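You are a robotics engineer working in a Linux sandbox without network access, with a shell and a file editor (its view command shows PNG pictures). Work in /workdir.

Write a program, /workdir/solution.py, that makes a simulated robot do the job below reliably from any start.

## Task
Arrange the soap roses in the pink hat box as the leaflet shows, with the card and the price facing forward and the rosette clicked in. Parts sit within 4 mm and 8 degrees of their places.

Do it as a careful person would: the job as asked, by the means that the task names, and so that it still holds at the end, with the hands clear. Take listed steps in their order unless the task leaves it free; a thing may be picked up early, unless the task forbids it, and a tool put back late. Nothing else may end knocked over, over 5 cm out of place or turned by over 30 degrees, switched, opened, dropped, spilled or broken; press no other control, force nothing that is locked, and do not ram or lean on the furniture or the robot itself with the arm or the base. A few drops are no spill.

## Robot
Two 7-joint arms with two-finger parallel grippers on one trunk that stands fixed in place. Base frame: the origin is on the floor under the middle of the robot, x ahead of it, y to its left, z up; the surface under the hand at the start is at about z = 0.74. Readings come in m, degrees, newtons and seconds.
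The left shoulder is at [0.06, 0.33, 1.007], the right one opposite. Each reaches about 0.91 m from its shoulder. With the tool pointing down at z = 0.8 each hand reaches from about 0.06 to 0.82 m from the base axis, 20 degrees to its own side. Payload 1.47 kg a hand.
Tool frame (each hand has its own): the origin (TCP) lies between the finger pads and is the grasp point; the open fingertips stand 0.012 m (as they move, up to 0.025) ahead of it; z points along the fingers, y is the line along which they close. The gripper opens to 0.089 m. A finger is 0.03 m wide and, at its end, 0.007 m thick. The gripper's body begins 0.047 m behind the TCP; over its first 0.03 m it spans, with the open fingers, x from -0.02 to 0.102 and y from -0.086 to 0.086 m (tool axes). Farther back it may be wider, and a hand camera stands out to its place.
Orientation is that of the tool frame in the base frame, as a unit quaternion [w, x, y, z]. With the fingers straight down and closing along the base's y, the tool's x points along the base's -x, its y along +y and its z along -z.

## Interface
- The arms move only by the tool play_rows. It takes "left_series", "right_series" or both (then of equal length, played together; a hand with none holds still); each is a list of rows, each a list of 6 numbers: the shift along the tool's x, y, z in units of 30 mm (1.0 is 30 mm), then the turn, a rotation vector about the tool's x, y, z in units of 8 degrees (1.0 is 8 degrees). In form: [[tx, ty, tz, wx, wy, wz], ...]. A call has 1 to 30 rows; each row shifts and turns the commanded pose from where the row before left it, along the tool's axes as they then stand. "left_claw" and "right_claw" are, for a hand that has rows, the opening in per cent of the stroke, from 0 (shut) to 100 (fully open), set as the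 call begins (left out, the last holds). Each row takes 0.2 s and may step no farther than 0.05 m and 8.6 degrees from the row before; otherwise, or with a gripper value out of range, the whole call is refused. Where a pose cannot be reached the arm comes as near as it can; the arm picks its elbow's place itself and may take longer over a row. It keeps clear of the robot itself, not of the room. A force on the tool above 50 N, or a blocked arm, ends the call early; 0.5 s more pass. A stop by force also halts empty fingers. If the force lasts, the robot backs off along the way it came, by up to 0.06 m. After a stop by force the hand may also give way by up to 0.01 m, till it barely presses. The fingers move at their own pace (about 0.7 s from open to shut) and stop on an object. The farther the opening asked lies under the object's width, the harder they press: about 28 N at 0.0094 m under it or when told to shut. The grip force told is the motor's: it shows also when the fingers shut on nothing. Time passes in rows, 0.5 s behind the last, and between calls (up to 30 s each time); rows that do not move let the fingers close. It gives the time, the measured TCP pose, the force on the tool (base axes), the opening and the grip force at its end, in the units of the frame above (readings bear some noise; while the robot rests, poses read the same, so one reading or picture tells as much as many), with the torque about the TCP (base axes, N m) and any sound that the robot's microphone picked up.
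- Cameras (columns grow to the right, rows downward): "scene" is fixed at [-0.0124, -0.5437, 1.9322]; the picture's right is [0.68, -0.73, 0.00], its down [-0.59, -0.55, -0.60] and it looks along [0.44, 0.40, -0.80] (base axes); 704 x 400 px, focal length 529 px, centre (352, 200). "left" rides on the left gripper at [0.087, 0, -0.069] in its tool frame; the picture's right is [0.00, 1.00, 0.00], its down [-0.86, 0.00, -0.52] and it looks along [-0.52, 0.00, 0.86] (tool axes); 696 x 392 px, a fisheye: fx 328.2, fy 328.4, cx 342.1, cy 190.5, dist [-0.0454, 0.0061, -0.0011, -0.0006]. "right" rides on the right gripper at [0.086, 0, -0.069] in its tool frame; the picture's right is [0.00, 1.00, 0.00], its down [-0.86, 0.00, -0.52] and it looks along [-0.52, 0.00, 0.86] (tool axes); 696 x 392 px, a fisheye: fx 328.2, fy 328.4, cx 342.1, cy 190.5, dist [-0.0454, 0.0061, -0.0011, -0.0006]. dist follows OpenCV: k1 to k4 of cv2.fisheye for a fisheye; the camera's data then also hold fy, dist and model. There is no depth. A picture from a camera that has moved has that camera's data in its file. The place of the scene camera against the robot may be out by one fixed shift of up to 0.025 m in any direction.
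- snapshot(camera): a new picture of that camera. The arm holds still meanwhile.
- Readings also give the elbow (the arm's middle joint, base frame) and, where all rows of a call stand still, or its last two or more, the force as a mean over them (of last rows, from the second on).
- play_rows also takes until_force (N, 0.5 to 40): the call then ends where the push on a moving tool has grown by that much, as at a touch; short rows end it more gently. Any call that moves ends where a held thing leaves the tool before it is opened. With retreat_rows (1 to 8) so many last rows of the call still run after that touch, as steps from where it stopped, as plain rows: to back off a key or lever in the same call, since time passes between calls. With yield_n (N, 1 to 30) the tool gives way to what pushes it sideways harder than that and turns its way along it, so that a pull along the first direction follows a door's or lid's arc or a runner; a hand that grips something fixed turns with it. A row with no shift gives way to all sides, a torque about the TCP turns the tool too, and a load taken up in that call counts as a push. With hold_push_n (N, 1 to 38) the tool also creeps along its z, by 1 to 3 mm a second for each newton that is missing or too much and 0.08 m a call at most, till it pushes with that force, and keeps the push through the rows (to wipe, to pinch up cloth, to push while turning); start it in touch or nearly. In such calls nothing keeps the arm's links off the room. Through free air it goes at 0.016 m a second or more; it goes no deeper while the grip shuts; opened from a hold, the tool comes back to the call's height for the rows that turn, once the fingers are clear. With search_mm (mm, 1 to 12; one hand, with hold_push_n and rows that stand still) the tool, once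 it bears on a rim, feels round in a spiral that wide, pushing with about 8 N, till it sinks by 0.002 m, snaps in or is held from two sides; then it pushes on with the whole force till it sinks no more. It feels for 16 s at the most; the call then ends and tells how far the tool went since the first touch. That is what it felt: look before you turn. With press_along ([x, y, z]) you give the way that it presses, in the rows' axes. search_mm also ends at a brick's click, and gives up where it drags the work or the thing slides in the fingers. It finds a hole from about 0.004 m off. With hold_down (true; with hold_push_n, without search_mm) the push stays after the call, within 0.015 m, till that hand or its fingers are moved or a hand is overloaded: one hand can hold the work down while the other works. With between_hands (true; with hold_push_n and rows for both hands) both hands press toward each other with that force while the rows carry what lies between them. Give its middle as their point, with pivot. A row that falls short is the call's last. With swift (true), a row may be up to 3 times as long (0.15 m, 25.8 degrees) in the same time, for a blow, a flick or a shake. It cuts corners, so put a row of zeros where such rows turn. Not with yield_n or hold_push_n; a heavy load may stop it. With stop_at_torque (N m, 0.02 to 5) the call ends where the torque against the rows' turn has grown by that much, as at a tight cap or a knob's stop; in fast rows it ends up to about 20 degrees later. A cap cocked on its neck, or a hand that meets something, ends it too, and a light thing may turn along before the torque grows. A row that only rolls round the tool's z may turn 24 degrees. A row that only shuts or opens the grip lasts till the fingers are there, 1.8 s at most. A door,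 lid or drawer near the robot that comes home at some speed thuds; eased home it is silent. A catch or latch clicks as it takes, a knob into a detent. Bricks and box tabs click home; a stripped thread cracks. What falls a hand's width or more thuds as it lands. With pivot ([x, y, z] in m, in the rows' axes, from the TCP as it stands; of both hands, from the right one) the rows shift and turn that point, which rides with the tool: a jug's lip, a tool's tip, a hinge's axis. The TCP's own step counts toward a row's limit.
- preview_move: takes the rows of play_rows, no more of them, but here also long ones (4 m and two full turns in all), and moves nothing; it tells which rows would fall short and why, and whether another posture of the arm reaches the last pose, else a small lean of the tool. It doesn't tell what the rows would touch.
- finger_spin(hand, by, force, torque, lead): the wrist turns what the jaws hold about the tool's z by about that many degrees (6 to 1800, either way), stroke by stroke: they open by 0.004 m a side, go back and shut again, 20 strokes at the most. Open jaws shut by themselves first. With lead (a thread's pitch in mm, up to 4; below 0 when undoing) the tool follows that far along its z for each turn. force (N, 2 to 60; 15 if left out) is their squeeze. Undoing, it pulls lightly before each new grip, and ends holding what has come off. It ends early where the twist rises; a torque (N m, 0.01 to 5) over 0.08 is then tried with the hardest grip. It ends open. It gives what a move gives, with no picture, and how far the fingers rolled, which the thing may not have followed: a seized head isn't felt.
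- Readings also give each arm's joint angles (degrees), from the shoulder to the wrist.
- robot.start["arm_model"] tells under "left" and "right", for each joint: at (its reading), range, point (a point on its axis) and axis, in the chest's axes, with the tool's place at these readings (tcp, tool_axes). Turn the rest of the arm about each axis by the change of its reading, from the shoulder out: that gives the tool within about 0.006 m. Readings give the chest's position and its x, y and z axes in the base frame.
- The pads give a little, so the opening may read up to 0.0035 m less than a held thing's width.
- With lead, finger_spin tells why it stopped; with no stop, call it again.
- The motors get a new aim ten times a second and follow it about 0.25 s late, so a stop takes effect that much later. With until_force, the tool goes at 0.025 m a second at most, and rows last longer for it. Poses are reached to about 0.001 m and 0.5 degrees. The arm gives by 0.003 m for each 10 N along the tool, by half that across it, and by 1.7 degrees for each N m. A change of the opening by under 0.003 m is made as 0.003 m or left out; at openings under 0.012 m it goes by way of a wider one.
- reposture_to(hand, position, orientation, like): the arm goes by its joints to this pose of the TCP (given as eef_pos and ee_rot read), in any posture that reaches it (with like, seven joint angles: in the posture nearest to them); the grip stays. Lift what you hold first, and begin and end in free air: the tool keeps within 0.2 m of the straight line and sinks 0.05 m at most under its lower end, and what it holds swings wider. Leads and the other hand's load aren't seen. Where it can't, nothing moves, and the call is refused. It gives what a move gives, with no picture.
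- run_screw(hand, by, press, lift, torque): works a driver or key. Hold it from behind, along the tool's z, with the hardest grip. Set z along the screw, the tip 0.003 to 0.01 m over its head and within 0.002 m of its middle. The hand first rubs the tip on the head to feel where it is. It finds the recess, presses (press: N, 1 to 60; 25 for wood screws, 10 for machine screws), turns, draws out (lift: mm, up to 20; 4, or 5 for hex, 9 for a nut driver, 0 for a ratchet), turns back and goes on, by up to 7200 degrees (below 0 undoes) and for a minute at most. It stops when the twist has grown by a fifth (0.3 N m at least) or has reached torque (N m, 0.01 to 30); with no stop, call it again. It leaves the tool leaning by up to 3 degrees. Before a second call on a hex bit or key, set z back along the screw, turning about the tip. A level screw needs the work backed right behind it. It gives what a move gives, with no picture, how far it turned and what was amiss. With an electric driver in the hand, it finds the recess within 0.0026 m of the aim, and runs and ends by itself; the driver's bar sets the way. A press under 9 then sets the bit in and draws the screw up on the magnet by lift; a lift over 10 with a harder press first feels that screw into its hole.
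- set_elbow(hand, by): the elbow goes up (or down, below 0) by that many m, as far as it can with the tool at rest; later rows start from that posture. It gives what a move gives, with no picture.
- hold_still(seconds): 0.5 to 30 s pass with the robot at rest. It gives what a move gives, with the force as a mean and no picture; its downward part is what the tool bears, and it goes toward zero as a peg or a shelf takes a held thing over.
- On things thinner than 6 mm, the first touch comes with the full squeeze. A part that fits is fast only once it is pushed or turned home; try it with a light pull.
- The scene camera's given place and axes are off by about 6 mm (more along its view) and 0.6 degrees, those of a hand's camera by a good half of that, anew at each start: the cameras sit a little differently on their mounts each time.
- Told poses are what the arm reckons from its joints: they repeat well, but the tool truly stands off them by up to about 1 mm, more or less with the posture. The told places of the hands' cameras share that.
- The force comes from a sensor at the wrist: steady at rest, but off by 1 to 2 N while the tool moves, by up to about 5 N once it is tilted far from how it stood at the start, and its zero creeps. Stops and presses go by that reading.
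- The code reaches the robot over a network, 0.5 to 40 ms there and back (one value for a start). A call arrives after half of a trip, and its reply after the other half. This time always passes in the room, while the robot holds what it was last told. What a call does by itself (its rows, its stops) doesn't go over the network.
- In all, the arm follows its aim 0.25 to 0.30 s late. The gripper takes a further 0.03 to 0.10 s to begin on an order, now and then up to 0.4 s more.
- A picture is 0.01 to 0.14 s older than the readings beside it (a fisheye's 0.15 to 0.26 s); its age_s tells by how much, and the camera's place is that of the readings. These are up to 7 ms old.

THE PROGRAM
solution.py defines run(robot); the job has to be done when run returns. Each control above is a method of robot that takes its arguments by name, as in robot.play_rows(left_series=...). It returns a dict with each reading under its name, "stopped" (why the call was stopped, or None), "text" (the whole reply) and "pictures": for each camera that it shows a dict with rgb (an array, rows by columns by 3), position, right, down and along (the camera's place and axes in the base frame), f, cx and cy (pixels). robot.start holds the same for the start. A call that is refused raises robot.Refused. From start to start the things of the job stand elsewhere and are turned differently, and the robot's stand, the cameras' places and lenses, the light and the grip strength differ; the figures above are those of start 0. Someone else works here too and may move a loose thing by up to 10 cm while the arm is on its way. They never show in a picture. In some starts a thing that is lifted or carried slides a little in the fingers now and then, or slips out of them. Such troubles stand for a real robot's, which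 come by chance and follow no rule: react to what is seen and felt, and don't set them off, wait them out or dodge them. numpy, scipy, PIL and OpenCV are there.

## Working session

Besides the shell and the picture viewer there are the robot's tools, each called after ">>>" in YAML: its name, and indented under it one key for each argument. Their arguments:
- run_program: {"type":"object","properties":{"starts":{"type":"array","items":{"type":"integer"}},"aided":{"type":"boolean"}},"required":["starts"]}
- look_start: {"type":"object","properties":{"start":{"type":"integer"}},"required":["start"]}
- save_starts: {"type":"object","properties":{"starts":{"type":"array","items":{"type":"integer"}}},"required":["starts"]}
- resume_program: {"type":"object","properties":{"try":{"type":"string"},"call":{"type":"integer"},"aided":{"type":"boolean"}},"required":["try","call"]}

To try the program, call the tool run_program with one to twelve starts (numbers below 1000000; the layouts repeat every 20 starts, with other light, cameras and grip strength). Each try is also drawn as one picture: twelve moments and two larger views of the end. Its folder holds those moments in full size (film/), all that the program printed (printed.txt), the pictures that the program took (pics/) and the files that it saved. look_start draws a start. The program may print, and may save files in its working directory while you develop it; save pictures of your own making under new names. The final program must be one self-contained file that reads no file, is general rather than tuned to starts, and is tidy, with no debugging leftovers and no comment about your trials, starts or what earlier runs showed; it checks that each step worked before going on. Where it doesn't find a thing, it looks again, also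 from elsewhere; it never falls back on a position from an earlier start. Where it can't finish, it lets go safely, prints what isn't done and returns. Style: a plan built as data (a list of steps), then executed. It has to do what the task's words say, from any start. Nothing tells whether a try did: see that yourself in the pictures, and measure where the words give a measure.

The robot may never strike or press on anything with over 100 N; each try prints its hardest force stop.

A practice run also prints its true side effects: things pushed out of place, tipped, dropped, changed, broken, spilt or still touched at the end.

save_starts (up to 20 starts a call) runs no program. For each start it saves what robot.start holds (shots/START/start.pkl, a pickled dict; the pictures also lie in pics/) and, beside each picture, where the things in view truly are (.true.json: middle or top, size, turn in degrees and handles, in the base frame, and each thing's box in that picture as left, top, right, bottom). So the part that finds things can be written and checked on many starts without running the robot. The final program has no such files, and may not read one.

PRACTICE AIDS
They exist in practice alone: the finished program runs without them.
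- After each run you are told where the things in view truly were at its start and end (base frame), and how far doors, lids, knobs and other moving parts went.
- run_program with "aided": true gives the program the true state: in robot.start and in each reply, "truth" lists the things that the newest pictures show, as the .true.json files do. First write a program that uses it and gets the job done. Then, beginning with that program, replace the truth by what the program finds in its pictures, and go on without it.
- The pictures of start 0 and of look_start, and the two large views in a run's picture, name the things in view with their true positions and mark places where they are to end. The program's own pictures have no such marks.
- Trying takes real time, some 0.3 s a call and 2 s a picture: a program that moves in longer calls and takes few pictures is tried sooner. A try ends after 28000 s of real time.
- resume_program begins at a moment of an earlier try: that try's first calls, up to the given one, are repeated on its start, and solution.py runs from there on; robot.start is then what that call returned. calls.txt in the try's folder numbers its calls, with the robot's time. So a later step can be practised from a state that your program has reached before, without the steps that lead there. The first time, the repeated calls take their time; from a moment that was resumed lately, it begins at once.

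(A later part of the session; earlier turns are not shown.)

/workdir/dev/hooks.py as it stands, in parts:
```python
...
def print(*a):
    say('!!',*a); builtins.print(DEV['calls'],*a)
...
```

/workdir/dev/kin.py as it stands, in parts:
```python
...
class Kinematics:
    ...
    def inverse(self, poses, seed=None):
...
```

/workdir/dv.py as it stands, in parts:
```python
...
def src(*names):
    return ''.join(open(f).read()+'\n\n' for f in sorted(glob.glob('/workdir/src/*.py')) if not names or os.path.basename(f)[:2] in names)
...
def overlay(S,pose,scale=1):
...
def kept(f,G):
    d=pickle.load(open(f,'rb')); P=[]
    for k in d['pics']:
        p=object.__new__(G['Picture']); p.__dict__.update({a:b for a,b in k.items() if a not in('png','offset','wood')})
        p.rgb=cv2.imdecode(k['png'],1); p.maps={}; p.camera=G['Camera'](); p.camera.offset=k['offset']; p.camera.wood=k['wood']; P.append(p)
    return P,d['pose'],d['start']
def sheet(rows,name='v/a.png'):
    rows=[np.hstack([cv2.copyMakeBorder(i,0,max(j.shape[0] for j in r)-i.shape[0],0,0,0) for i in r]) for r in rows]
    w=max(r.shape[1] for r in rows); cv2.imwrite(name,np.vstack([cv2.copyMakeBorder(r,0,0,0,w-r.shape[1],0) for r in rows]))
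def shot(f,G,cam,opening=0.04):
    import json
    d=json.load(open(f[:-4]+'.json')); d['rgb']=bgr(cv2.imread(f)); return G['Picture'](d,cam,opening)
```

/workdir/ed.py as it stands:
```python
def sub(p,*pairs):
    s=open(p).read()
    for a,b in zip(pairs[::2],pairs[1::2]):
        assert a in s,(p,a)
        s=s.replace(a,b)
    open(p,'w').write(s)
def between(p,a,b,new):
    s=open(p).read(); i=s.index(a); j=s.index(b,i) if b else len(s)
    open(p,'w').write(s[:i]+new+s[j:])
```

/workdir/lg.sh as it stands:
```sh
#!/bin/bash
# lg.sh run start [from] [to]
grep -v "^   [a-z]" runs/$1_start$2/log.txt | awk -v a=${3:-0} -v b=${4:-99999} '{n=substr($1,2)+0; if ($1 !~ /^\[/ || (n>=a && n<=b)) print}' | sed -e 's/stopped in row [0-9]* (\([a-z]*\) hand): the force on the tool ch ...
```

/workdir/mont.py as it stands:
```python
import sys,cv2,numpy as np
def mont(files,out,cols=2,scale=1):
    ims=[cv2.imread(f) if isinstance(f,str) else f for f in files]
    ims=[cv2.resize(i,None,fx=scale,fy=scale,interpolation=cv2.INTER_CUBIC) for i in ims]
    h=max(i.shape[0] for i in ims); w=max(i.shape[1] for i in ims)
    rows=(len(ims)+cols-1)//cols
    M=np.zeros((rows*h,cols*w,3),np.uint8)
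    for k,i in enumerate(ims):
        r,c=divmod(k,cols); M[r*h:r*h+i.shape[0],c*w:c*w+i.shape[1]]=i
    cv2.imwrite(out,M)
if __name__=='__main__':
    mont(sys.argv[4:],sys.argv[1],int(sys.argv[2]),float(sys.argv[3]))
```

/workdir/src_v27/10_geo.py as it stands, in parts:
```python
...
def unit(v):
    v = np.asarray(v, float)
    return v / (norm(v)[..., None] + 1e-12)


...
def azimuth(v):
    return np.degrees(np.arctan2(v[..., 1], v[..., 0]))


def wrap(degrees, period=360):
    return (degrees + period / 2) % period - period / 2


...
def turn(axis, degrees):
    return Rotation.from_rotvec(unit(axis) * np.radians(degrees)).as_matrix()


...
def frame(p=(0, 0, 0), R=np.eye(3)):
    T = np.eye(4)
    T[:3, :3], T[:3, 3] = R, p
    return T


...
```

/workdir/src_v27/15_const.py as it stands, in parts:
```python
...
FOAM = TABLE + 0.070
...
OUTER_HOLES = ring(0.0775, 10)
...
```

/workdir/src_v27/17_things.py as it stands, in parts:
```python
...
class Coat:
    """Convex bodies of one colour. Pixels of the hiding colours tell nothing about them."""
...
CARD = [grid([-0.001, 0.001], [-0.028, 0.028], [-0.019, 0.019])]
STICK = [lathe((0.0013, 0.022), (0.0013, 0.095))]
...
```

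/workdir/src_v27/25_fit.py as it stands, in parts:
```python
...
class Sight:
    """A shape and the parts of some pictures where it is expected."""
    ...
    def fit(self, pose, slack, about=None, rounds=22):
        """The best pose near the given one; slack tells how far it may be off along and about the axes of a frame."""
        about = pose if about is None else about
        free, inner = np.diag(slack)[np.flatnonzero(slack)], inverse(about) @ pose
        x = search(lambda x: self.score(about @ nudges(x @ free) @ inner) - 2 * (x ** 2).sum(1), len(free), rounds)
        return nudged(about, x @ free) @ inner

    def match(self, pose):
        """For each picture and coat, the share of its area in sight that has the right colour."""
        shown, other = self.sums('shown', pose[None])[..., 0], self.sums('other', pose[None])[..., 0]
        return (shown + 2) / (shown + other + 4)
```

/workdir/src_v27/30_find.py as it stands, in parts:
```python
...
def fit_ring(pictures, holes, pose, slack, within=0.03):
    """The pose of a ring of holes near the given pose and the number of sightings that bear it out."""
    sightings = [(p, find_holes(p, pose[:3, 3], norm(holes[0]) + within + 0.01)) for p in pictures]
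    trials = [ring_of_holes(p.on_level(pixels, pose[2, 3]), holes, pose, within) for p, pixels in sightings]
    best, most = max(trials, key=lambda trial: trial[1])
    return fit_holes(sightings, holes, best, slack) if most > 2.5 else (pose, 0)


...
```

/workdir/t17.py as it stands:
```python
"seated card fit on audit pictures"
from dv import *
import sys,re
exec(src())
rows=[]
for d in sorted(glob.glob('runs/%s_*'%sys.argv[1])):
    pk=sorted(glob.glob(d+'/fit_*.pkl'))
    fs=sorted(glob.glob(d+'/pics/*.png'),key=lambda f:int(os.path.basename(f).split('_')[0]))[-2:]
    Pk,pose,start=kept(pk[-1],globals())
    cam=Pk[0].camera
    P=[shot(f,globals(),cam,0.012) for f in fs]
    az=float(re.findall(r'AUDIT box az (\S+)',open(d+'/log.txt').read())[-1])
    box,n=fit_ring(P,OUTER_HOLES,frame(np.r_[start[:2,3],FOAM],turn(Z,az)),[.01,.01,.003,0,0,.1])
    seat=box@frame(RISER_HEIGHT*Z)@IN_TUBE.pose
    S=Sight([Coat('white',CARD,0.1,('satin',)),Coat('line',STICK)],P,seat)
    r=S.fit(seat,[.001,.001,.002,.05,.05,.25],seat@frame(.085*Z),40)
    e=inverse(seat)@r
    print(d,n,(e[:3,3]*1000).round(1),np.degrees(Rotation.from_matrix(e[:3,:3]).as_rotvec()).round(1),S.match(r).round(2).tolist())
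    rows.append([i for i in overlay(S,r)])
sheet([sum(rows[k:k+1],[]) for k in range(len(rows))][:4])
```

View /workdir/v/a.png

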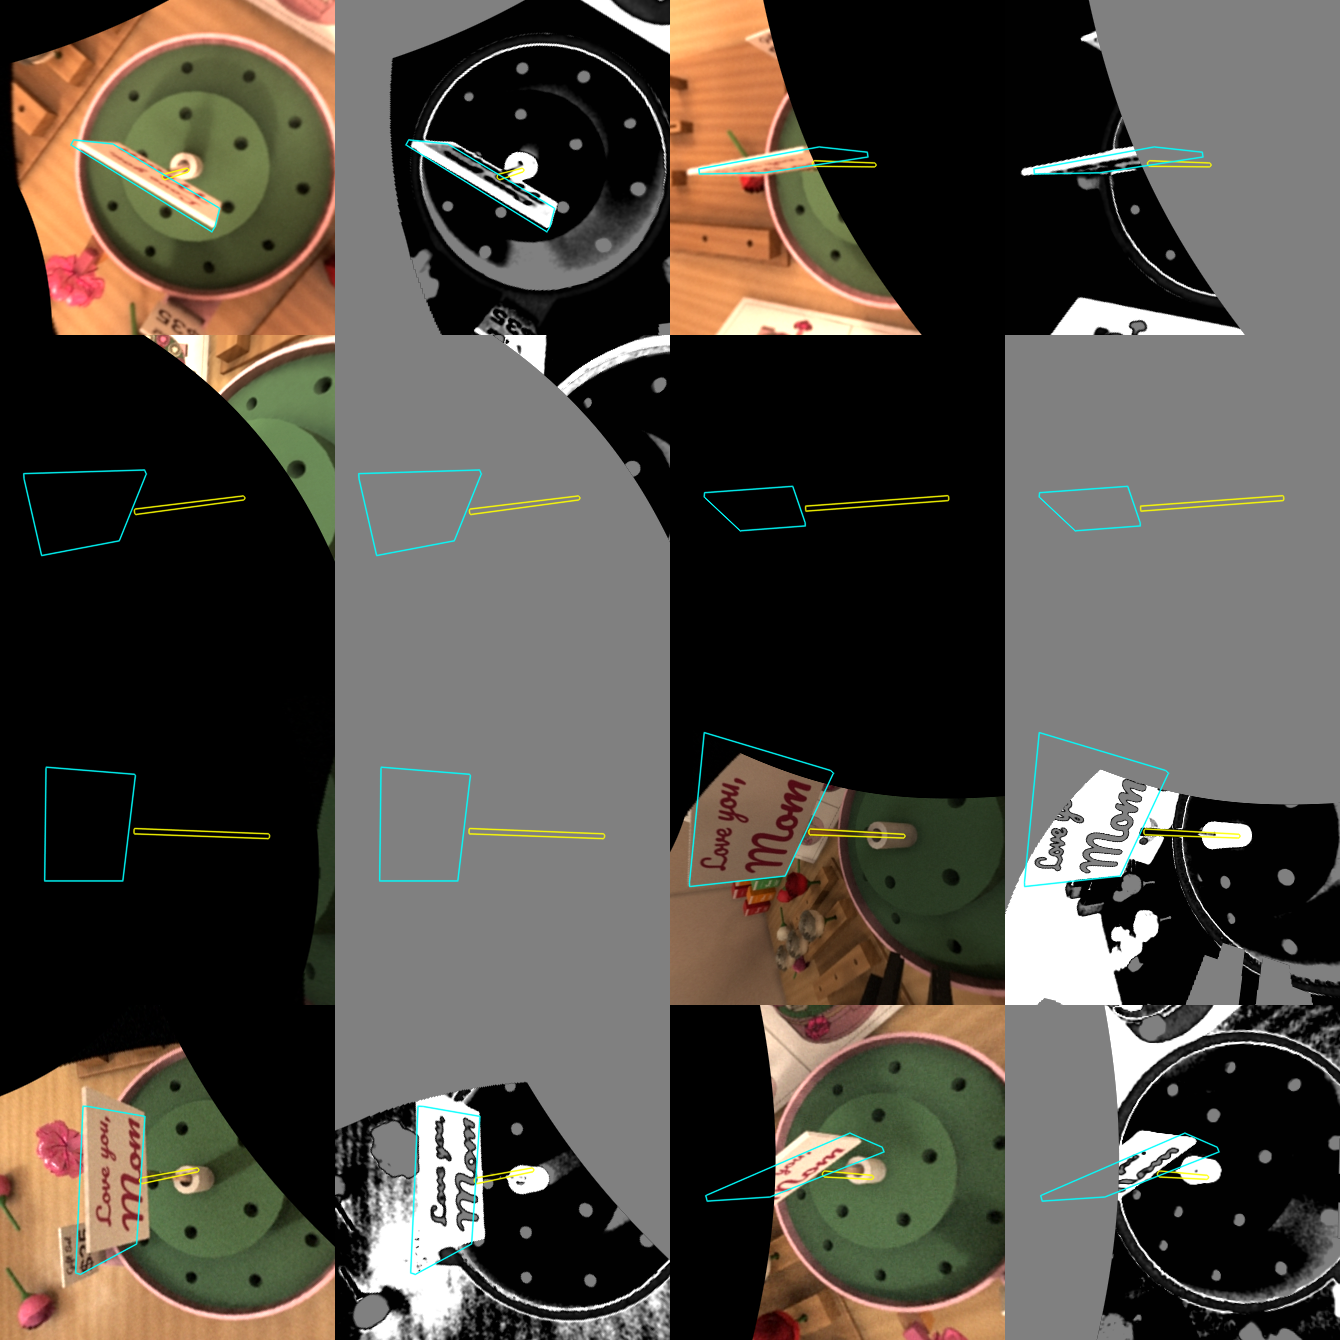

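```bash
cd /workdir; python - <<'E'
from ed import *
sub('t17.py',"""int(os.path.basename(f).split('_')[0]))[-2:]
""","""int(os.path.basename(f).split('_')[0]))[-14:]
    A=cv2.imread(d+'/audit.jpg').astype(float); fs=[f for f in fs if 'scene' not in f]
    fs=[min(fs,key=lambda f:np.abs(cv2.imread(f)[:,130:570]-a).mean()) for a in (A[:392],A[392:])]
""","sheet([sum(rows[k:k+1],[]) for k in range(len(rows))][:4])","sheet([[cv2.resize(i,None,fx=.75,fy=.75) for r in rows[k:k+2] for i in r[:3]] for k in range(0,len(rows),2)])",
"    box,n=fit_ring(P,OUTER_HOLES,frame(np.r_[start[:2,3],FOAM],turn(Z,az)),[.01,.01,.003,0,0,.1])","    box,n=fit_ring(P,OUTER_HOLES,frame(np.r_[start[:2,3],FOAM],turn(Z,az)),[.01,.01,.003,0,0,.1]); print(n,round(wrap(azimuth(box[:3,0])-az),1),end=' ')")
E
python t17.py 027
```

```text
13 -0.4 runs/027_start70 13 [ 4.1 -4.1  0.3] [-3.7 -2.8  0.4] [[0.8, 0.51], [0.95, 0.52]]
17 -0.4 runs/027_start72 17 [-2.5  4.9 -1.2] [4.5 1.7 0.1] [[0.85, 0.54], [0.91, 0.52]]
19 0.0 runs/027_start75 19 [-1.5 -2.9 -0.7] [-2.8  0.5 -0.3] [[0.81, 0.63], [0.93, 0.5]]
18 0.2 runs/027_start77 18 [ 0.   3.9 -0.6] [ 2.6 -0.2  0.6] [[0.82, 0.54], [0.87, 0.44]]
17 -0.5 runs/027_start78 17 [-4.1  3.6 -1.5] [1.6 3.2 0.2] [[0.84, 0.67], [0.9, 0.37]]
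17 0.4 runs/027_start82 17 [ 2.1 -4.2 -0.6] [-3.2 -1.7 -0.7] [[0.82, 0.5], [0.92, 0.47]]
```

View /workdir/v/a.png

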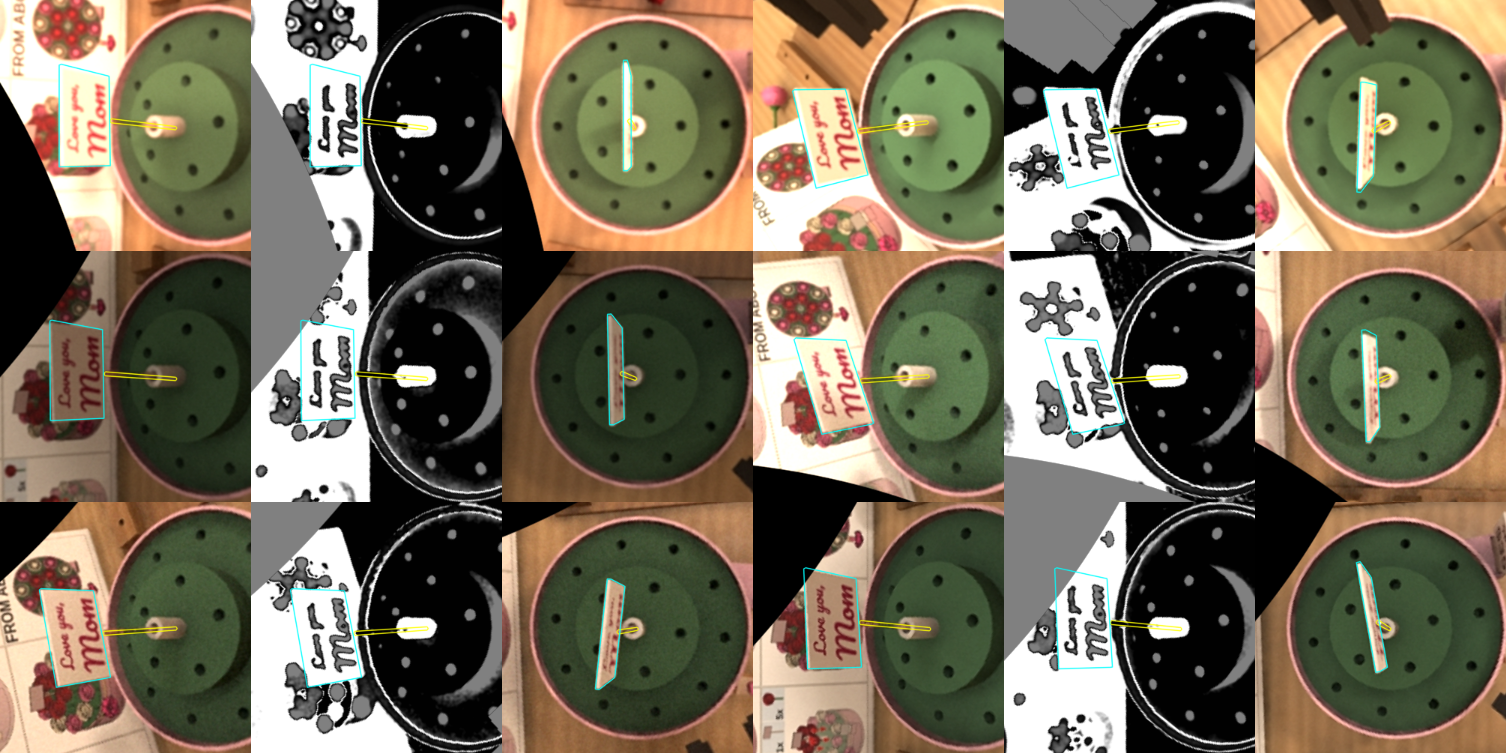

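```bash
cd /workdir; python - <<'E'
from dv import *
for d in sorted(glob.glob('runs/026_*')): print(d,cv2.imread(d+'/audit.jpg').shape if os.path.exists(d+'/audit.jpg') else None,len(glob.glob(d+'/fit_*.pkl')))
E
grep -h "AUDIT" runs/026_*/log.txt | head -3; grep -n "shows card" runs/026_*/log.txt | cut -c1-120
```

```text
runs/026_start70 (1176, 500, 3) 77
runs/026_start71 None 0
runs/026_start72 (1176, 500, 3) 71
runs/026_start73 (1176, 500, 3) 69
runs/026_start74 None 0
runs/026_start75 (1176, 500, 3) 73
runs/026_start76 (1176, 500, 3) 70
runs/026_start77 (1176, 500, 3) 67
runs/026_start78 (1176, 500, 3) 70
runs/026_start79 None 70
runs/026_start80 (1176, 500, 3) 69
runs/026_start82 (1176, 500, 3) 69
[1453 2098s 2818r] AUDIT rosette off [ 0.4 -4.7  0.1] deg [-0.4  2.   3.7]
[1453 2098s 2818r] AUDIT price off [ 0.9 -4.8  3.4] deg [-0.2  1.  -2.5]
[1453 2098s 2818r] AUDIT card off [ -8.8 -23.9  22. ] deg [24.5 10.  20.2]
runs/026_start70/log.txt:411:[1437 2076s 2802r]   shows card 2 True [0.6144 0.0163 0.935 ]
runs/026_start72/log.txt:313:[1182 1692s 2400r]   shows card 2 True [0.5889 0.0941 0.935 ]
runs/026_start73/log.txt:254:[971 1403s 2057r]   shows card 2 True [0.6102 0.0184 0.9352]
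runs/026_start75/log.txt:307:[1147 1621s 2278r]   shows card 2 True [ 0.5904 -0.0044  0.9357]
runs/026_start76/log.txt:278:[1064 1547s 2207r]   shows card 2 True [0.6309 0.0648 0.935 ]
runs/026_start77/log.txt:356:[1272 1804s 2594r]   shows card 2 True [0.6301 0.0279 0.935 ]
runs/026_start78/log.txt:333:[1156 1636s 2314r]   shows card 2 True [ 0.5855 -0.1109  0.9352]
runs/026_start80/log.txt:284:[1016 1460s 2069r]   shows card 2 True [0.6195 0.038  0.935 ]
runs/026_start82/log.txt:293:[1016 1431s 2090r]   shows card 2 True [ 0.6024 -0.0209  0.935 ]
```

>>> run_program:
  starts: [98,102,92,95,90,86]

```text
start 98: the program ran to its end; ended at 402 s after 310 calls; force stops 0; side effects: none; picture: runs/031_start98/film.png
truly, at the start (base frame, m): pink hat box middle [0.631, -0.038, 0.781], turned -97.0 degrees; green foam riser middle [0.438, -0.222, 0.774], turned 7.0 degrees; pink soap rose middle [0.604, -0.248, 0.767], turned -175.0 degrees; cream soap rose middle [0.34, 0.254, 0.759], turned 71.0 degrees; pink soap rose middle [0.699, 0.224, 0.789], turned -90.0 degrees; cream soap rose middle [0.422, 0.226, 0.759], turned 1.0 degrees; pink soap rose middle [0.5, 0.158, 0.789], turned -90.0 degrees; cream soap rose middle [0.794, 0.252, 0.759], turned 161.0 degrees; pink soap rose middle [0.578, 0.414, 0.759], turned 68.0 degrees; cream soap rose middle [0.453, -0.047, 0.759], turned -27.0 degrees; pink soap rose middle [0.533, -0.419, 0.759], turned 53.0 degrees; cream soap rose middle [0.633, 0.292, 0.789], turned -90.0 degrees; red soap rose middle [0.695, 0.42, 0.759], turned 156.0 degrees; red soap rose middle [0.384, 0.345, 0.759], turned 108.0 degrees; red soap rose middle [0.397, 0.093, 0.759], turned 164.0 degrees; red soap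 rose middle [0.701, 0.158, 0.789], turned -90.0 degrees
truly, at the end (base frame, m): pink hat box middle [0.629, -0.038, 0.781], turned -96.0 degrees; green foam riser middle [0.636, -0.039, 0.839], turned 48.0 degrees; pink soap rose middle [0.604, -0.248, 0.767], turned -175.0 degrees; cream soap rose middle [0.34, 0.254, 0.759], turned 71.0 degrees; pink soap rose middle [0.699, 0.224, 0.789], turned -90.0 degrees; cream soap rose middle [0.422, 0.226, 0.759], turned 1.0 degrees; cream soap rose middle [0.794, 0.252, 0.759], turned 161.0 degrees; cream soap rose middle [0.453, -0.047, 0.759], turned -27.0 degrees; pink soap rose middle [0.533, -0.419, 0.759], turned 53.0 degrees; red soap rose middle [0.397, 0.093, 0.759], turned 164.0 degrees; red soap rose middle [0.701, 0.158, 0.789], turned -90.0 degrees; red soap rose middle [0.815, -0.331, 0.759], turned 88.0 degrees; greeting card pick middle [0.638, -0.037, 0.898], turned -96.0 degrees; hat box price card middle [0.531, -0.075, 0.83], turned -97.0 degrees; pink rosette middle [0.519, 0.014, 0.824], turned -97.0 degrees; boxed soap middle [0.548, -0.528, 0.763], turned -90.0 degrees
310 end: sim 402 s, real 404 s, of it robot 388 s, 300 MB

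start 102: the program ran to its end; ended at 396 s after 309 calls; force stops 0; side effects: none; picture: runs/031_start102/film.png
truly, at the start (base frame, m): pink hat box middle [0.603, -0.021, 0.781], turned -87.0 degrees; green foam riser middle [0.319, -0.169, 0.769], turned 101.0 degrees; pink soap rose middle [0.701, -0.198, 0.789], turned -90.0 degrees; cream soap rose middle [0.588, 0.411, 0.759], turned 72.0 degrees; pink soap rose middle [0.557, 0.377, 0.756], turned 42.0 degrees; cream soap rose middle [0.38, 0.373, 0.753], turned -71.0 degrees; pink soap rose middle [0.376, 0.154, 0.759], turned -24.0 degrees; cream soap rose middle [0.632, 0.224, 0.789], turned -90.0 degrees; pink soap rose middle [0.369, 0.259, 0.759], turned 133.0 degrees; cream soap rose middle [0.632, 0.156, 0.789], turned -90.0 degrees; pink soap rose middle [0.78, -0.284, 0.759], turned 47.0 degrees; cream soap rose middle [0.687, 0.392, 0.759], turned 31.0 degrees; red soap rose middle [0.567, 0.225, 0.789], turned -90.0 degrees; red soap rose middle [0.388, -0.013, 0.759], turned 106.0 degrees; red soap rose middle [0.566, 0.157, 0.789], turned -90.0 degrees; red soap rose middle [0.789, 0.305, 0.759], turned -89.0 degrees
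truly, at the end (base frame, m): pink hat box middle [0.601, -0.021, 0.781], turned -86.0 degrees; green foam riser middle [0.608, -0.021, 0.839], turned 130.0 degrees; pink soap rose middle [0.7, -0.199, 0.789], turned -90.0 degrees; cream soap rose middle [0.38, 0.373, 0.753], turned -71.0 degrees; pink soap rose middle [0.376, 0.154, 0.759], turned -24.0 degrees; cream soap rose middle [0.632, 0.224, 0.789], turned -90.0 degrees; pink soap rose middle [0.369, 0.259, 0.759], turned 133.0 degrees; cream soap rose middle [0.632, 0.156, 0.789], turned -90.0 degrees; pink soap rose middle [0.78, -0.284, 0.759], turned 47.0 degrees; cream soap rose middle [0.687, 0.392, 0.759], turned 31.0 degrees; red soap rose middle [0.388, -0.013, 0.759], turned 106.0 degrees; red soap rose middle [0.789, 0.305, 0.759], turned -89.0 degrees; red soap rose middle [0.54, -0.259, 0.767], turned 177.0 degrees; greeting card pick middle [0.61, -0.019, 0.898], turned -87.0 degrees; hat box price card middle [0.513, -0.074, 0.83], turned -86.0 degrees; pink rosette middle [0.484, 0.012, 0.824], turned -88.0 degrees
309 end: sim 396 s, real 400 s, of it robot 385 s, 297 MB

start 92: the program ran to its end; ended at 515 s after 404 calls; force stops 0; side effects: none; picture: runs/031_start92/film.png
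truly, at the start (base frame, m): pink hat box middle [0.612, 0.08, 0.781], turned 94.0 degrees; green foam riser middle [0.388, -0.256, 0.769], turned 78.0 degrees; pink soap rose middle [0.795, -0.223, 0.759], turned -51.0 degrees; cream soap rose middle [0.5, 0.325, 0.789], turned -90.0 degrees; pink soap rose middle [0.699, 0.324, 0.789], turned -90.0 degrees; cream soap rose middle [0.385, 0.44, 0.759], turned -146.0 degrees; pink soap rose middle [0.423, 0.051, 0.759], turned -142.0 degrees; cream soap rose middle [0.778, 0.357, 0.759], turned 137.0 degrees; pink soap rose middle [0.739, 0.488, 0.759], turned 29.0 degrees; cream soap rose middle [0.632, 0.256, 0.789], turned -90.0 degrees; pink soap rose middle [0.349, -0.125, 0.759], turned -101.0 degrees; cream soap rose middle [0.646, 0.508, 0.759], turned 71.0 degrees; red soap rose middle [0.283, 0.255, 0.759], turned 41.0 degrees; red soap rose middle [0.403, 0.197, 0.759], turned 149.0 degrees; red soap rose middle [0.566, 0.257, 0.789], turned -90.0 degrees; red soap rose middle [0.507, 0.469, 0.759], turned -13.0 degrees
truly, at the end (base frame, m): pink hat box middle [0.592, 0.077, 0.781], turned -90.0 degrees; green foam riser middle [0.599, 0.078, 0.839], turned 126.0 degrees; pink soap rose middle [0.795, -0.223, 0.759], turned -51.0 degrees; cream soap rose middle [0.5, 0.325, 0.789], turned -90.0 degrees; pink soap rose middle [0.699, 0.324, 0.789], turned -90.0 degrees; cream soap rose middle [0.385, 0.44, 0.759], turned -146.0 degrees; pink soap rose middle [0.423, 0.051, 0.759], turned -142.0 degrees; cream soap rose middle [0.778, 0.357, 0.759], turned 137.0 degrees; pink soap rose middle [0.739, 0.488, 0.759], turned 29.0 degrees; cream soap rose middle [0.632, 0.256, 0.789], turned -90.0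 degrees; pink soap rose middle [0.349, -0.125, 0.759], turned -101.0 degrees; cream soap rose middle [0.646, 0.508, 0.759], turned 71.0 degrees; red soap rose middle [0.283, 0.255, 0.759], turned 41.0 degrees; red soap rose middle [0.403, 0.197, 0.759], turned 149.0 degrees; red soap rose middle [0.566, 0.257, 0.789], turned -90.0 degrees; red soap rose middle [0.507, 0.469, 0.759], turned -13.0 degrees
109 turn the box to the front: the box slipped out of the fingers
404 end: sim 515 s, real 511 s, of it robot 488 s, 308 MB

start 95: the program ran to its end; ended at 430 s after 343 calls; force stops 0; side effects: none; picture: runs/031_start95/film.png
truly, at the start (base frame, m): pink hat box middle [0.599, 0.007, 0.781], turned 179.0 degrees; green foam riser middle [0.568, -0.173, 0.777], turned -90.0 degrees; pink soap rose middle [0.61, -0.377, 0.759], turned -18.0 degrees; cream soap rose middle [0.386, 0.178, 0.759], turned -136.0 degrees; pink soap rose middle [0.392, 0.441, 0.753], turned -128.0 degrees; cream soap rose middle [0.739, 0.45, 0.759], turned -111.0 degrees; pink soap rose middle [0.5, 0.208, 0.789], turned -90.0 degrees; cream soap rose middle [0.632, 0.274, 0.789], turned -90.0 degrees; pink soap rose middle [0.626, 0.441, 0.759], turned 14.0 degrees; cream soap rose middle [0.632, 0.207, 0.789], turned -90.0 degrees; pink soap rose middle [0.834, -0.286, 0.759], turned -132.0 degrees; cream soap rose middle [0.633, 0.342, 0.789], turned -90.0 degrees; red soap rose middle [0.498, 0.448, 0.759], turned -74.0 degrees; red soap rose middle [0.772, 0.286, 0.759], turned -138.0 degrees; red soap rose middle [0.795, 0.362, 0.759], turned -144.0 degrees; red soap rose middle [0.701, 0.208, 0.789], turned -90.0 degrees
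truly, at the end (base frame, m): pink hat box middle [0.59, 0.003, 0.781], turned -90.0 degrees; green foam riser middle [0.596, 0.002, 0.839], turned -90.0 degrees; pink soap rose middle [0.61, -0.377, 0.759], turned -18.0 degrees; cream soap rose middle [0.386, 0.178, 0.759], turned -136.0 degrees; pink soap rose middle [0.392, 0.441, 0.753], turned -128.0 degrees; cream soap rose middle [0.739, 0.45, 0.759], turned -111.0 degrees; pink soap rose middle [0.5, 0.208, 0.789], turned -90.0 degrees; cream soap rose middle [0.632, 0.274, 0.789], turned -90.0 degrees; pink soap rose middle [0.626, 0.441, 0.759], turned 14.0 degrees; cream soap rose middle [0.632, 0.207, 0.789], turned -90.0 degrees; pink soap rose middle [0.834, -0.286, 0.759], turned -132.0 degrees; cream soap rose middle [0.633, 0.342, 0.789], turned -90.0 degrees; red soap rose middle [0.498, 0.448, 0.759], turned -74.0 degrees; red soap rose middle [0.772, 0.286, 0.759], turned -138.0 degrees; red soap rose middle [0.795, 0.362, 0.759], turned -144.0 degrees; red soap rose middle [0.701, 0.208, 0.789], turned -90.0 degrees
343 end: sim 430 s, real 415 s, of it robot 398 s, 301 MB

start 90: the program ran to its end; ended at 529 s after 422 calls; force stops 0; side effects: none; picture: runs/031_start90/film.png
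truly, at the start (base frame, m): pink hat box middle [0.615, 0.015, 0.781], turned -86.0 degrees; green foam riser middle [0.495, -0.175, 0.777], turned -10.0 degrees; pink soap rose middle [0.677, -0.367, 0.759], turned -145.0 degrees; cream soap rose middle [0.442, -0.036, 0.759], turned -49.0 degrees; pink soap rose middle [0.788, 0.287, 0.753], turned -26.0 degrees; cream soap rose middle [0.632, 0.426, 0.759], turned -146.0 degrees; pink soap rose middle [0.343, 0.287, 0.759], turned -160.0 degrees; cream soap rose middle [0.789, 0.359, 0.759], turned -157.0 degrees; pink soap rose middle [0.701, 0.324, 0.789], turned -93.0 degrees; cream soap rose middle [0.624, 0.194, 0.789], turned -93.0 degrees; pink soap rose middle [0.529, -0.373, 0.759], turned -94.0 degrees; cream soap rose middle [0.634, 0.328, 0.789], turned -93.0 degrees; red soap rose middle [0.563, 0.265, 0.789], turned -93.0 degrees; red soap rose middle [0.539, 0.467, 0.759], turned -28.0 degrees; red soap rose middle [0.39, 0.101, 0.759], turned 16.0 degrees; red soap rose middle [0.693, 0.19, 0.789], turned -93.0 degrees
truly, at the end (base frame, m): pink hat box middle [0.613, 0.014, 0.781], turned -85.0 degrees; green foam riser middle [0.62, 0.015, 0.839], turned -13.0 degrees; pink soap rose middle [0.677, -0.367, 0.759], turned -145.0 degrees; cream soap rose middle [0.442, -0.036, 0.759], turned -49.0 degrees; pink soap rose middle [0.788, 0.287, 0.753], turned -26.0 degrees; cream soap rose middle [0.632, 0.426, 0.759], turned -146.0 degrees; pink soap rose middle [0.343, 0.287, 0.759], turned -160.0 degrees; cream soap rose middle [0.789, 0.359, 0.759], turned -157.0 degrees; pink soap rose middle [0.701, 0.324, 0.789], turned -93.0 degrees; cream soap rose middle [0.624, 0.194, 0.789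], turned -93.0 degrees; pink soap rose middle [0.529, -0.373, 0.759], turned -94.0 degrees; cream soap rose middle [0.634, 0.328, 0.789], turned -93.0 degrees; red soap rose middle [0.563, 0.265, 0.789], turned -93.0 degrees; red soap rose middle [0.539, 0.467, 0.759], turned -28.0 degrees; red soap rose middle [0.39, 0.101, 0.759], turned 16.0 degrees; red soap rose middle [0.693, 0.19, 0.789], turned -93.0 degrees
132 rosette in its socket: the right hand has no room to grip the rosette
201 rosette in its socket: the rosette lay badly and was moved to a free spot
422 end: sim 529 s, real 532 s, of it robot 506 s, 308 MB

start 86: the program ran to its end; ended at 480 s after 399 calls; force stops 0; side effects: none; picture: runs/031_start86/film.png
truly, at the start (base frame, m): pink hat box middle [0.406, -0.007, 0.781], turned 78.0 degrees; green foam riser middle [0.399, -0.375, 0.769], turned -166.0 degrees; pink soap rose middle [0.534, -0.212, 0.767], turned 82.0 degrees; cream soap rose middle [0.339, 0.21, 0.759], turned 163.0 degrees; pink soap rose middle [0.699, 0.224, 0.789], turned -90.0 degrees; cream soap rose middle [0.788, 0.237, 0.759], turned -125.0 degrees; pink soap rose middle [0.648, 0.051, 0.759], turned 55.0 degrees; cream soap rose middle [0.572, 0.379, 0.759], turned -176.0 degrees; pink soap rose middle [0.792, 0.335, 0.759], turned -84.0 degrees; cream soap rose middle [0.632, 0.156, 0.789], turned -90.0 degrees; pink soap rose middle [0.568, -0.41, 0.759], turned 21.0 degrees; cream soap rose middle [0.673, 0.372, 0.759], turned 122.0 degrees; red soap rose middle [0.391, 0.32, 0.759], turned -39.0 degrees; red soap rose middle [0.494, 0.421, 0.759], turned -153.0 degrees; red soap rose middle [0.643, -0.07, 0.759], turned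 -143.0 degrees; red soap rose middle [0.701, 0.157, 0.789], turned -90.0 degrees
truly, at the end (base frame, m): pink hat box middle [0.391, -0.004, 0.781], turned -90.0 degrees; green foam riser middle [0.398, -0.005, 0.839], turned -90.0 degrees; pink soap rose middle [0.533, -0.212, 0.767], turned 82.0 degrees; cream soap rose middle [0.339, 0.21, 0.759], turned 163.0 degrees; pink soap rose middle [0.699, 0.224, 0.789], turned -90.0 degrees; cream soap rose middle [0.788, 0.237, 0.759], turned -125.0 degrees; pink soap rose middle [0.648, 0.051, 0.759], turned 55.0 degrees; cream soap rose middle [0.572, 0.379, 0.759], turned -176.0 degrees; pink soap rose middle [0.792, 0.335, 0.759], turned -84.0 degrees; cream soap rose middle [0.632, 0.156, 0.789], turned -90.0 degrees; pink soap rose middle [0.568, -0.41, 0.759], turned 21.0 degrees; cream soap rose middle [0.673, 0.372, 0.759], turned 122.0 degrees; red soap rose middle [0.391, 0.32, 0.759], turned -39.0 degrees; red soap rose middle [0.494, 0.421, 0.759], turned -153.0 degrees; red soap rose middle [0.643, -0.07, 0.759], turned -143.0 degrees; red soap rose middle [0.701, 0.157, 0.789], turned -90.0 degrees
235 rosette clicked in: the left hand has no room to press the rosette
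399 end: sim 480 s, real 488 s, of it robot 468 s, 300 MB
```

```bash
cd /workdir; for s in 98 102 92 95 90 86; do echo == $s; ./lg.sh 031 $s | awk '/PLAN rosette/{p=1} /PLAN price/{p=0} p' | grep -E "fit|feel|!!|snap|claw|limit|blocked" | sed 's/true-est.*//; s/fit fit_//; s/stop: play_rows the force on the tool//' | cut -c1-165; ./lg.sh 031 $s | awk '/PLAN price/{p=1} p' | grep -E "feel|!!" | cut -c1-100 | tr '\n' ' '; echo; done
```

```text
== 98
[142 173s 158r] 0142_1.jpg satin at [ 0.3742 -0.3674 0.7741] moved [-0.2 0.1 -0.3] [ 0.3 -0.2 0.4] match [[0.64, 0.66, 0.81], [0.93, 0.93, 0.92]] 
[145 178s 161r] claw left 0.0 0.0068
[157 193s 179r] 0157_2.jpg satin at [0.4494 0.077 0.9394] moved [ 2.5 0.3 -2. ] [-0.2 3.6 -0.3] match [[0.24, 0.93], [0.85, 0.95]] 
[160 198s 184r] claw right 0.024 0.0324
[179 227s 216r] 0179_3.jpg satin at [0.5382 0.0103 0.8933] moved [-1.1 -1.5 -1.1] [ 0.1 -2.7 1.6] match [[0.85, 0.81], [0.87, 0.89]] 
[182 236s 226r] feel True f [ 0.7 -0.1 -0.1] h 2.0
[190 243s 233r] 0190_4.jpg satin at [0.5381 0.013 0.8254] moved [-1. -0.3 -3.5] [-2.6 -5.5 -7.6] match [[0.81, 0.76], [0.96, 0.94]] 
[196 249s 238r] 0196_5.jpg satin at [0.538 0.0129 0.8254] moved [-0.9 -0.4 -3.7] [-2.8 -5.7 -7.6] match [[0.83, 0.78], [0.97, 0.95]] 
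[203 258s 245r] claw right 0.0 0.0101
[205 261s 251r]  changed by as much snap [0.3, -0.2, 0.3] [1.5, -1.4, 1.1]
[213 268s 257r] 0213_6.jpg satin at [0.536 0.0112 0.8239] moved [-0.9 -0.2 -2.2] [-1.7 -3.1 -1.5] match [[0.75, 0.78], [0.96, 0.95]] 
[249 319s 317r] feel True f [0.9 0.1 0. ] h 1.2 [293 383s 386r] feel True f [0.1 0.1 1.3] h 1.5 [310 402s 404r] !! end: sim 402 s, real 404 s, of it robot 388 s, 300 MB 
== 102
[140 165s 150r] 0140_1.jpg satin at [ 0.4442 -0.3841 0.7695] moved [0.2 0.1 0.2] [-1. 0.3 -0.1] match [[0.9, 0.65, 0.87], [0.96, 0.94, 0.95]] 
[143 170s 153r] claw right 0.0 0.0072
[157 188s 173r] 0157_2.jpg satin at [ 0.3902 -0.08 0.9392] moved [ 0.7 -0.3 0. ] [-0.6 7. -0.2] match [[0.35, 0.96], [0.94, 0.89]] 
[160 193s 179r] claw left 0.024 0.032
[181 223s 211r] 0181_3.jpg satin at [0.4998 0.0092 0.8938] moved [ 1.9 -2.2 -1.3] [-1. -1. 6.1] match [[0.93, 0.86], [0.92, 0.89]] 
[184 231s 221r] feel True f [ 0.1 -0.1 -0.6] h 1.7
[192 238s 227r] 0192_4.jpg satin at [0.502 0.0143 0.8251] moved [-0.7 -0.1 -3.7] [-3.1 -6.6 -6.7] match [[0.79, 0.74], [0.94, 0.96]] 
[198 244s 232r] 0198_5.jpg satin at [0.5021 0.0142 0.8252] moved [-0.7 -0.2 -3.8] [-2.5 -6.3 -6.5] match [[0.79, 0.71], [0.94, 0.95]] 
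[205 252s 239r] claw left 0.0 0.0104
[207 256s 245r]  changed by as much snap [-0.1, 0.0, -0.4] [0.4, -0.1, 1.1]
[215 265s 253r] 0215_6.jpg satin at [0.501 0.0122 0.8232] moved [-0.9 -0. -1.9] [-0.7 -4.5 0.8] match [[0.76, 0.72], [0.95, 0.95]] 
[251 317s 311r] feel True f [0.2 0.1 1.1] h 1.1 [293 380s 385r] feel True f [0.3 0.4 3.3] h 1.9 [309 396s 400r] !! end: sim 396 s, real 400 s, of it robot 385 s, 297 MB 
== 92
[221 262s 244r] 0221_1.jpg satin at [ 0.5229 -0.3167 0.7747] moved [ 0. -0.2 -0.2] [-0.5 -0.8 0.6] match [[0.78, 0.95, 0.93], [0.94, 0.94, 0.94]] 
[224 266s 246r] claw right 0.0 0.0068
[240 288s 272r] 0240_2.jpg satin at [ 0.4485 -0.0793 0.9396] moved [ 0.4 -1.8 -0.8] [-0.1 0.6 0.4] match [[0.34, 0.82], [0.89, 0.88]] 
[243 294s 277r] claw left 0.024 0.032
[264 324s 312r] 0264_3.jpg satin at [0.4944 0.1175 0.8923] moved [ 0.5 1.2 -0.4] [ 0.3 0.4 -1.4] match [[0.92, 0.82], [0.91, 0.82]] 
[267 332s 322r] feel True f [0.4 0.7 0.1] h 1.7
[275 339s 328r] 0275_4.jpg satin at [0.4939 0.1161 0.8248] moved [-0.1 -0.2 -2.1] [-1.9 -1.4 -4.5] match [[0.76, 0.73], [0.91, 0.93]] 
[281 344s 333r] 0281_5.jpg satin at [0.4951 0.1156 0.825 ] moved [-0.7 -0.3 -2.7] [-2.1 -5. -1.1] match [[0.8, 0.75], [0.95, 0.94]] 
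[290 358s 345r] claw left 0.0 0.0104
[292 361s 350r]  changed by as much snap [-0.8, 0.0, -0.8] [0.0, -0.1, -0.2]
[300 368s 357r] 0300_6.jpg satin at [0.4927 0.1151 0.823 ] moved [-0.4 -0.1 -0.4] [-1.5 -1. -1.3] match [[0.77, 0.72], [0.91, 0.93]] 
[344 434s 432r] feel True f [-0.1 -0.1 1.1] h 1.6 [384 488s 491r] feel True f [-0.4 -0.1 1.5] h 0.5 [404 515s 511r] !! end: sim 515 s, real 511 s, of it robot 488 s, 308 MB 
== 95
[171 198s 175r] 0171_1.jpg satin at [ 0.4236 -0.2324 0.774 ] moved [0.3 0.2 0. ] [ 0.7 0.2 -0.7] match [[0.85, 0.93, 0.93], [0.94, 0.92, 0.93]] 
[174 203s 178r] claw left 0.0 0.0067
[186 217s 194r] 0186_2.jpg satin at [0.3898 0.0823 0.9327] moved [3.7 1.3 6.4] [-0.1 9.2 0.3] match [[0.55, 0.89], [0.86, 0.9]] 
[189 223s 199r] claw right 0.024 0.0319
[207 246s 224r] 0207_3.jpg satin at [0.495 0.0427 0.8975] moved [-1.8 0.1 -5.6] [-0. -8.1 -1.3] match [[0.85, 0.83], [0.88, 0.91]] 
[210 254s 232r] feel False f [ 0.1 0. -0.1] h 21.9
[213 258s 237r] feel False f [0.1 0.2 0.1] h 21.8
[216 265s 245r] feel True f [ 0.9 -0.3 0.8] h 1.9
[224 272s 252r] 0224_4.jpg satin at [0.4922 0.0436 0.8249] moved [-0.8 -0.3 -3.3] [-2.2 -4.4 3.6] match [[0.76, 0.79], [0.96, 0.95]] 
[230 277s 258r] 0230_5.jpg satin at [0.492 0.0438 0.8255] moved [-0.7 -0.3 -3.8] [-1.4 -4.2 2.4] match [[0.76, 0.8], [0.96, 0.95]] 
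[237 286s 264r] claw right 0.0 0.0105
[239 288s 269r]  changed by as much snap [-0.3, 0.2, 0.1] [-0.1, -1.3, 1.2]
[247 296s 276r] 0247_6.jpg satin at [0.4918 0.044 0.8247] moved [-1.3 -0.1 -2.9] [-1.5 -4.3 -1.4] match [[0.74, 0.72], [0.95, 0.95]] 
[280 342s 328r] feel True f [0. 0. 1.7] h 2.7 [321 400s 391r] feel True f [-0.2 -0.3 0.8] h 0.1 [343 430s 415r] !! end: sim 430 s, real 415 s, of it robot 398 s, 301 MB 
== 90
[132 158s 144r] !! rosette in its socket: the right hand has no room to grip the rosette
[191 226s 208r] 0191_1.jpg satin at [ 0.7908 -0.2141 0.7736] moved [ 0.2 -0.1 0.3] [ 0.9 -0.8 -0.5] match [[0.9, 0.76, 0.95], [0.95, 0.91, 0.96]] 
[194 230s 212r] claw right 0.024 0.0308
[201 243s 224r] !! rosette in its socket: the rosette lay badly and was moved to a free spot
[254 303s 287r] 0254_2.jpg satin at [ 0.377 -0.1645 0.7779] moved [ 0.3 -0.1 -0.1] [-0.4 0.4 0.9] match [[0.67, 0.54, 0.9], [0.92, 0.92, 0.92]] 
[257 308s 290r] claw left 0.0 0.0066
[269 322s 310r] 0269_3.jpg satin at [0.4511 0.0773 0.9425] moved [ 0.2 -0.8 -3.3] [-0.1 0.8 -0.6] match [[0.45, 0.9], [0.86, 0.88]] 
[272 327s 315r] claw right 0.024 0.0315
[292 355s 346r] 0292_4.jpg satin at [0.514 0.0468 0.889 ] moved [-0. -0.2 0.6] [-0. -0.3 -0.6] match [[0.75, 0.61], [0.85, 0.74]] 
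[295 363s 355r] feel True f [-0.8 0.2 -0.5] h 2.4
[303 370s 362r] 0303_5.jpg satin at [0.5149 0.0464 0.8257] moved [-0.9 -0.3 -3.8] [-1.5 -5.3 -6.3] match [[0.8, 0.7], [0.94, 0.94]] 
[309 376s 367r] 0309_6.jpg satin at [0.5152 0.0465 0.8249] moved [-0.9 -0.2 -3.3] [-2.5 -5.6 -5.3] match [[0.82, 0.73], [0.95, 0.95]] 
[316 385s 374r] claw right 0.0 0.0105
[318 388s 381r]  changed by as much snap [-0.1, -0.2, 0.8] [-0.1, -0.8, -0.1]
[326 395s 388r] 0326_7.jpg satin at [0.5125 0.0447 0.8238] moved [-1.3 0. -1.9] [-0.5 -4.5 1.6] match [[0.76, 0.72], [0.95, 0.94]] 
[359 443s 443r] feel True f [-0.4 0.1 0. ] h 0.6 [400 499s 511r] feel True f [-1.7 -0.5 2.3] h 0.0 [422 529s 532r] !! end: sim 529 s, real 532 s, of it robot 506 s, 308 MB 
== 86
[181 218s 190r] 0181_1.jpg satin at [ 0.6981 -0.4102 0.774 ] moved [-0.1 -0.2 -0.2] [-0.9 0.2 0.1] match [[0.83, 0.77, 0.89], [0.94, 0.9, 0.91]] 
[184 223s 193r] claw right 0.0 0.0064
[198 240s 212r] 0198_2.jpg satin at [ 0.3888 -0.1988 0.9378] moved [ 2.8 -1.1 -0.2] [-0. 1.6 -1.2] match [[0.68, 0.88], [0.89, 0.9]] 
[201 245s 218r] claw left 0.024 0.032
[218 267s 242r] 0218_3.jpg satin at [0.2943 0.0365 0.8918] moved [-0.7 1.1 0.3] [-0.4 -0.4 -1.2] match [[0.91, 0.96], [0.89, 0.95]] 
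[221 275s 251r] feel True f [0.5 0.2 0.2] h 1.9
[229 283s 259r] 0229_4.jpg satin at [0.2927 0.0364 0.8244] moved [-0.3 0.3 -2.5] [-1.7 -3. -4.4] match [[0.81, 0.73], [0.91, 0.95]] 
[235 288s 264r] 0235_5.jpg satin at [0.2924 0.0364 0.8245] moved [-0.3 0.3 -2.5] [-2.4 -2.6 -4.8] match [[0.81, 0.73], [0.91, 0.95]] 
[235 288s 264r] !! rosette clicked in: the left hand has no room to press the rosette
[282 336s 319r] 0282_6.jpg satin at [0.2927 0.0355 0.8254] moved [-1. 0.2 -3.8] [-0.8 -4.5 -3.1] match [[0.62, 0.76], [0.92, 0.95]] 
[289 345s 326r] claw right 0.0 0.01
[291 348s 331r]  changed by as much snap [0.0, 0.5, -0.2] [0.0, 0.2, 0.2]
[299 355s 339r] 0299_7.jpg satin at [0.2921 0.0359 0.8235] moved [-1. 0.2 -1.9] [-1.2 -3.2 -1.1] match [[0.61, 0.76], [0.92, 0.95]] 
[341 410s 407r] feel True f [ 0.5 -0.9 4.7] h 1.1 [379 463s 471r] feel True f [ 0.2 -0.2 1.6] h -1.8 [399 480s 488r] !! end: sim 480 s, real 488 s, of it robot 468 s, 300 MB 
```

```bash
cd /workdir; cat > t18.py <<'E'
"seated card fit on audit pictures of run 026"
from dv import *
import sys,re
exec(src())
rows=[]
for d in sorted(glob.glob('runs/026_*')):
    if not os.path.exists(d+'/audit.jpg'): continue
    pk=sorted(glob.glob(d+'/fit_*.pkl'))
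    fs=sorted(glob.glob(d+'/pics/*.png'),key=lambda f:int(os.path.basename(f).split('_')[0]))[-8:]
    A=cv2.imread(d+'/audit.jpg').astype(float); fs=[f for f in fs if 'scene' not in f]
    fs=[min(fs,key=lambda f:np.abs(cv2.imread(f)[:,100:600]-a).mean()) for a in (A[:392],A[392:784],A[784:])]
    Pk,pose,start=kept(pk[-1],globals())
    P=[shot(f,globals(),Pk[0].camera,0.012) for f in fs]
    seat=start
    print(d,[(unit(seat[:3,3]-p.eye)).round(1).tolist() for p in P])
    S=Sight([Coat('white',CARD,0.1,('satin',)),Coat('line',STICK[:1])],P,seat)
    about=seat@frame(.067*Z)
    r=S.fit(seat,[.004,.004,.002,.06,.06,.2],about,30)
    e=inverse(about)@r@frame(.067*Z)
    print('   ',(e[:3,3]*1000).round(1),np.degrees(Rotation.from_matrix(e[:3,:3]).as_rotvec()).round(1),S.match(r).T.round(2).tolist())
    rows.append([i for i in overlay(S,r)][::2])
sheet([[cv2.resize(i,None,fx=.72,fy=.72) for r in rows[k:k+2] for i in r] for k in range(0,len(rows),2)])
E
python t18.py
```

```text
runs/026_start70 [[0.6, -0.8, -0.2], [0.9, 0.4, -0.2], [0.4, -0.0, -0.9]]
    [-1.4 -6.7  4.1] [0.8 5.2 3.4] [[0.66, 0.73, 0.89], [0.24, 0.45, 0.53]]
runs/026_start72 [[0.6, -0.8, -0.2], [0.9, 0.4, -0.2], [0.4, -0.0, -0.9]]
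    [-4.1 -6.8  1.7] [  4.8   0.5 -12. ] [[0.98, 0.62, 0.39], [0.59, 0.56, 0.38]]
runs/026_start73 [[0.1, -0.9, -0.5], [0.6, 0.4, -0.7], [-0.1, -0.1, -1.0]]
    [-0.  -6.  -1.1] [ 3.4 -3.5 -4.3] [[0.84, 0.76, 0.5], [0.53, 0.68, 0.5]]
runs/026_start75 [[0.9, -0.4, -0.1], [0.9, 0.4, -0.2], [0.4, 0.0, -0.9]]
    [-9.3 -1.7  1. ] [-0.4 -4.3 -0.3] [[0.76, 0.82, 0.86], [0.52, 0.56, 0.68]]
runs/026_start76 [[0.1, -0.9, -0.5], [0.6, 0.4, -0.7], [-0.1, -0.1, -1.0]]
    [-0.9  0.9  1.4] [ 2.6 -4.7 -4.7] [[0.79, 0.79, 0.47], [0.33, 0.61, 0.36]]
runs/026_start77 [[0.6, -0.8, -0.2], [0.9, 0.4, -0.2], [0.4, -0.0, -0.9]]
    [-1.9 -8.8 -1.6] [12.4 -3.3  1.7] [[0.76, 0.65, 0.8], [0.7, 0.75, 0.25]]
runs/026_start78 [[0.6, -0.8, -0.1], [1.0, -0.0, -0.1], [0.4, -0.0, -0.9]]
    [ -3.3 -11.5   3.2] [-0.1 -2.5  7.2] [[0.96, 0.93, 0.17], [0.47, 0.57, 0.86]]
runs/026_start80 [[1.0, 0.0, -0.2], [0.9, 0.4, -0.2], [0.4, 0.0, -0.9]]
    [ -8.9   4.5 -14.5] [-1.8 -9.4 -2.2] [[0.89, 0.89, 0.86], [0.56, 0.43, 0.62]]
runs/026_start82 [[0.9, -0.4, -0.2], [0.6, 0.8, -0.2], [0.4, -0.0, -0.9]]
    [0.7 7.5 0.6] [-1.9 -1.  -2.1] [[0.82, 0.8, 0.84], [0.7, 0.49, 0.4]]
```

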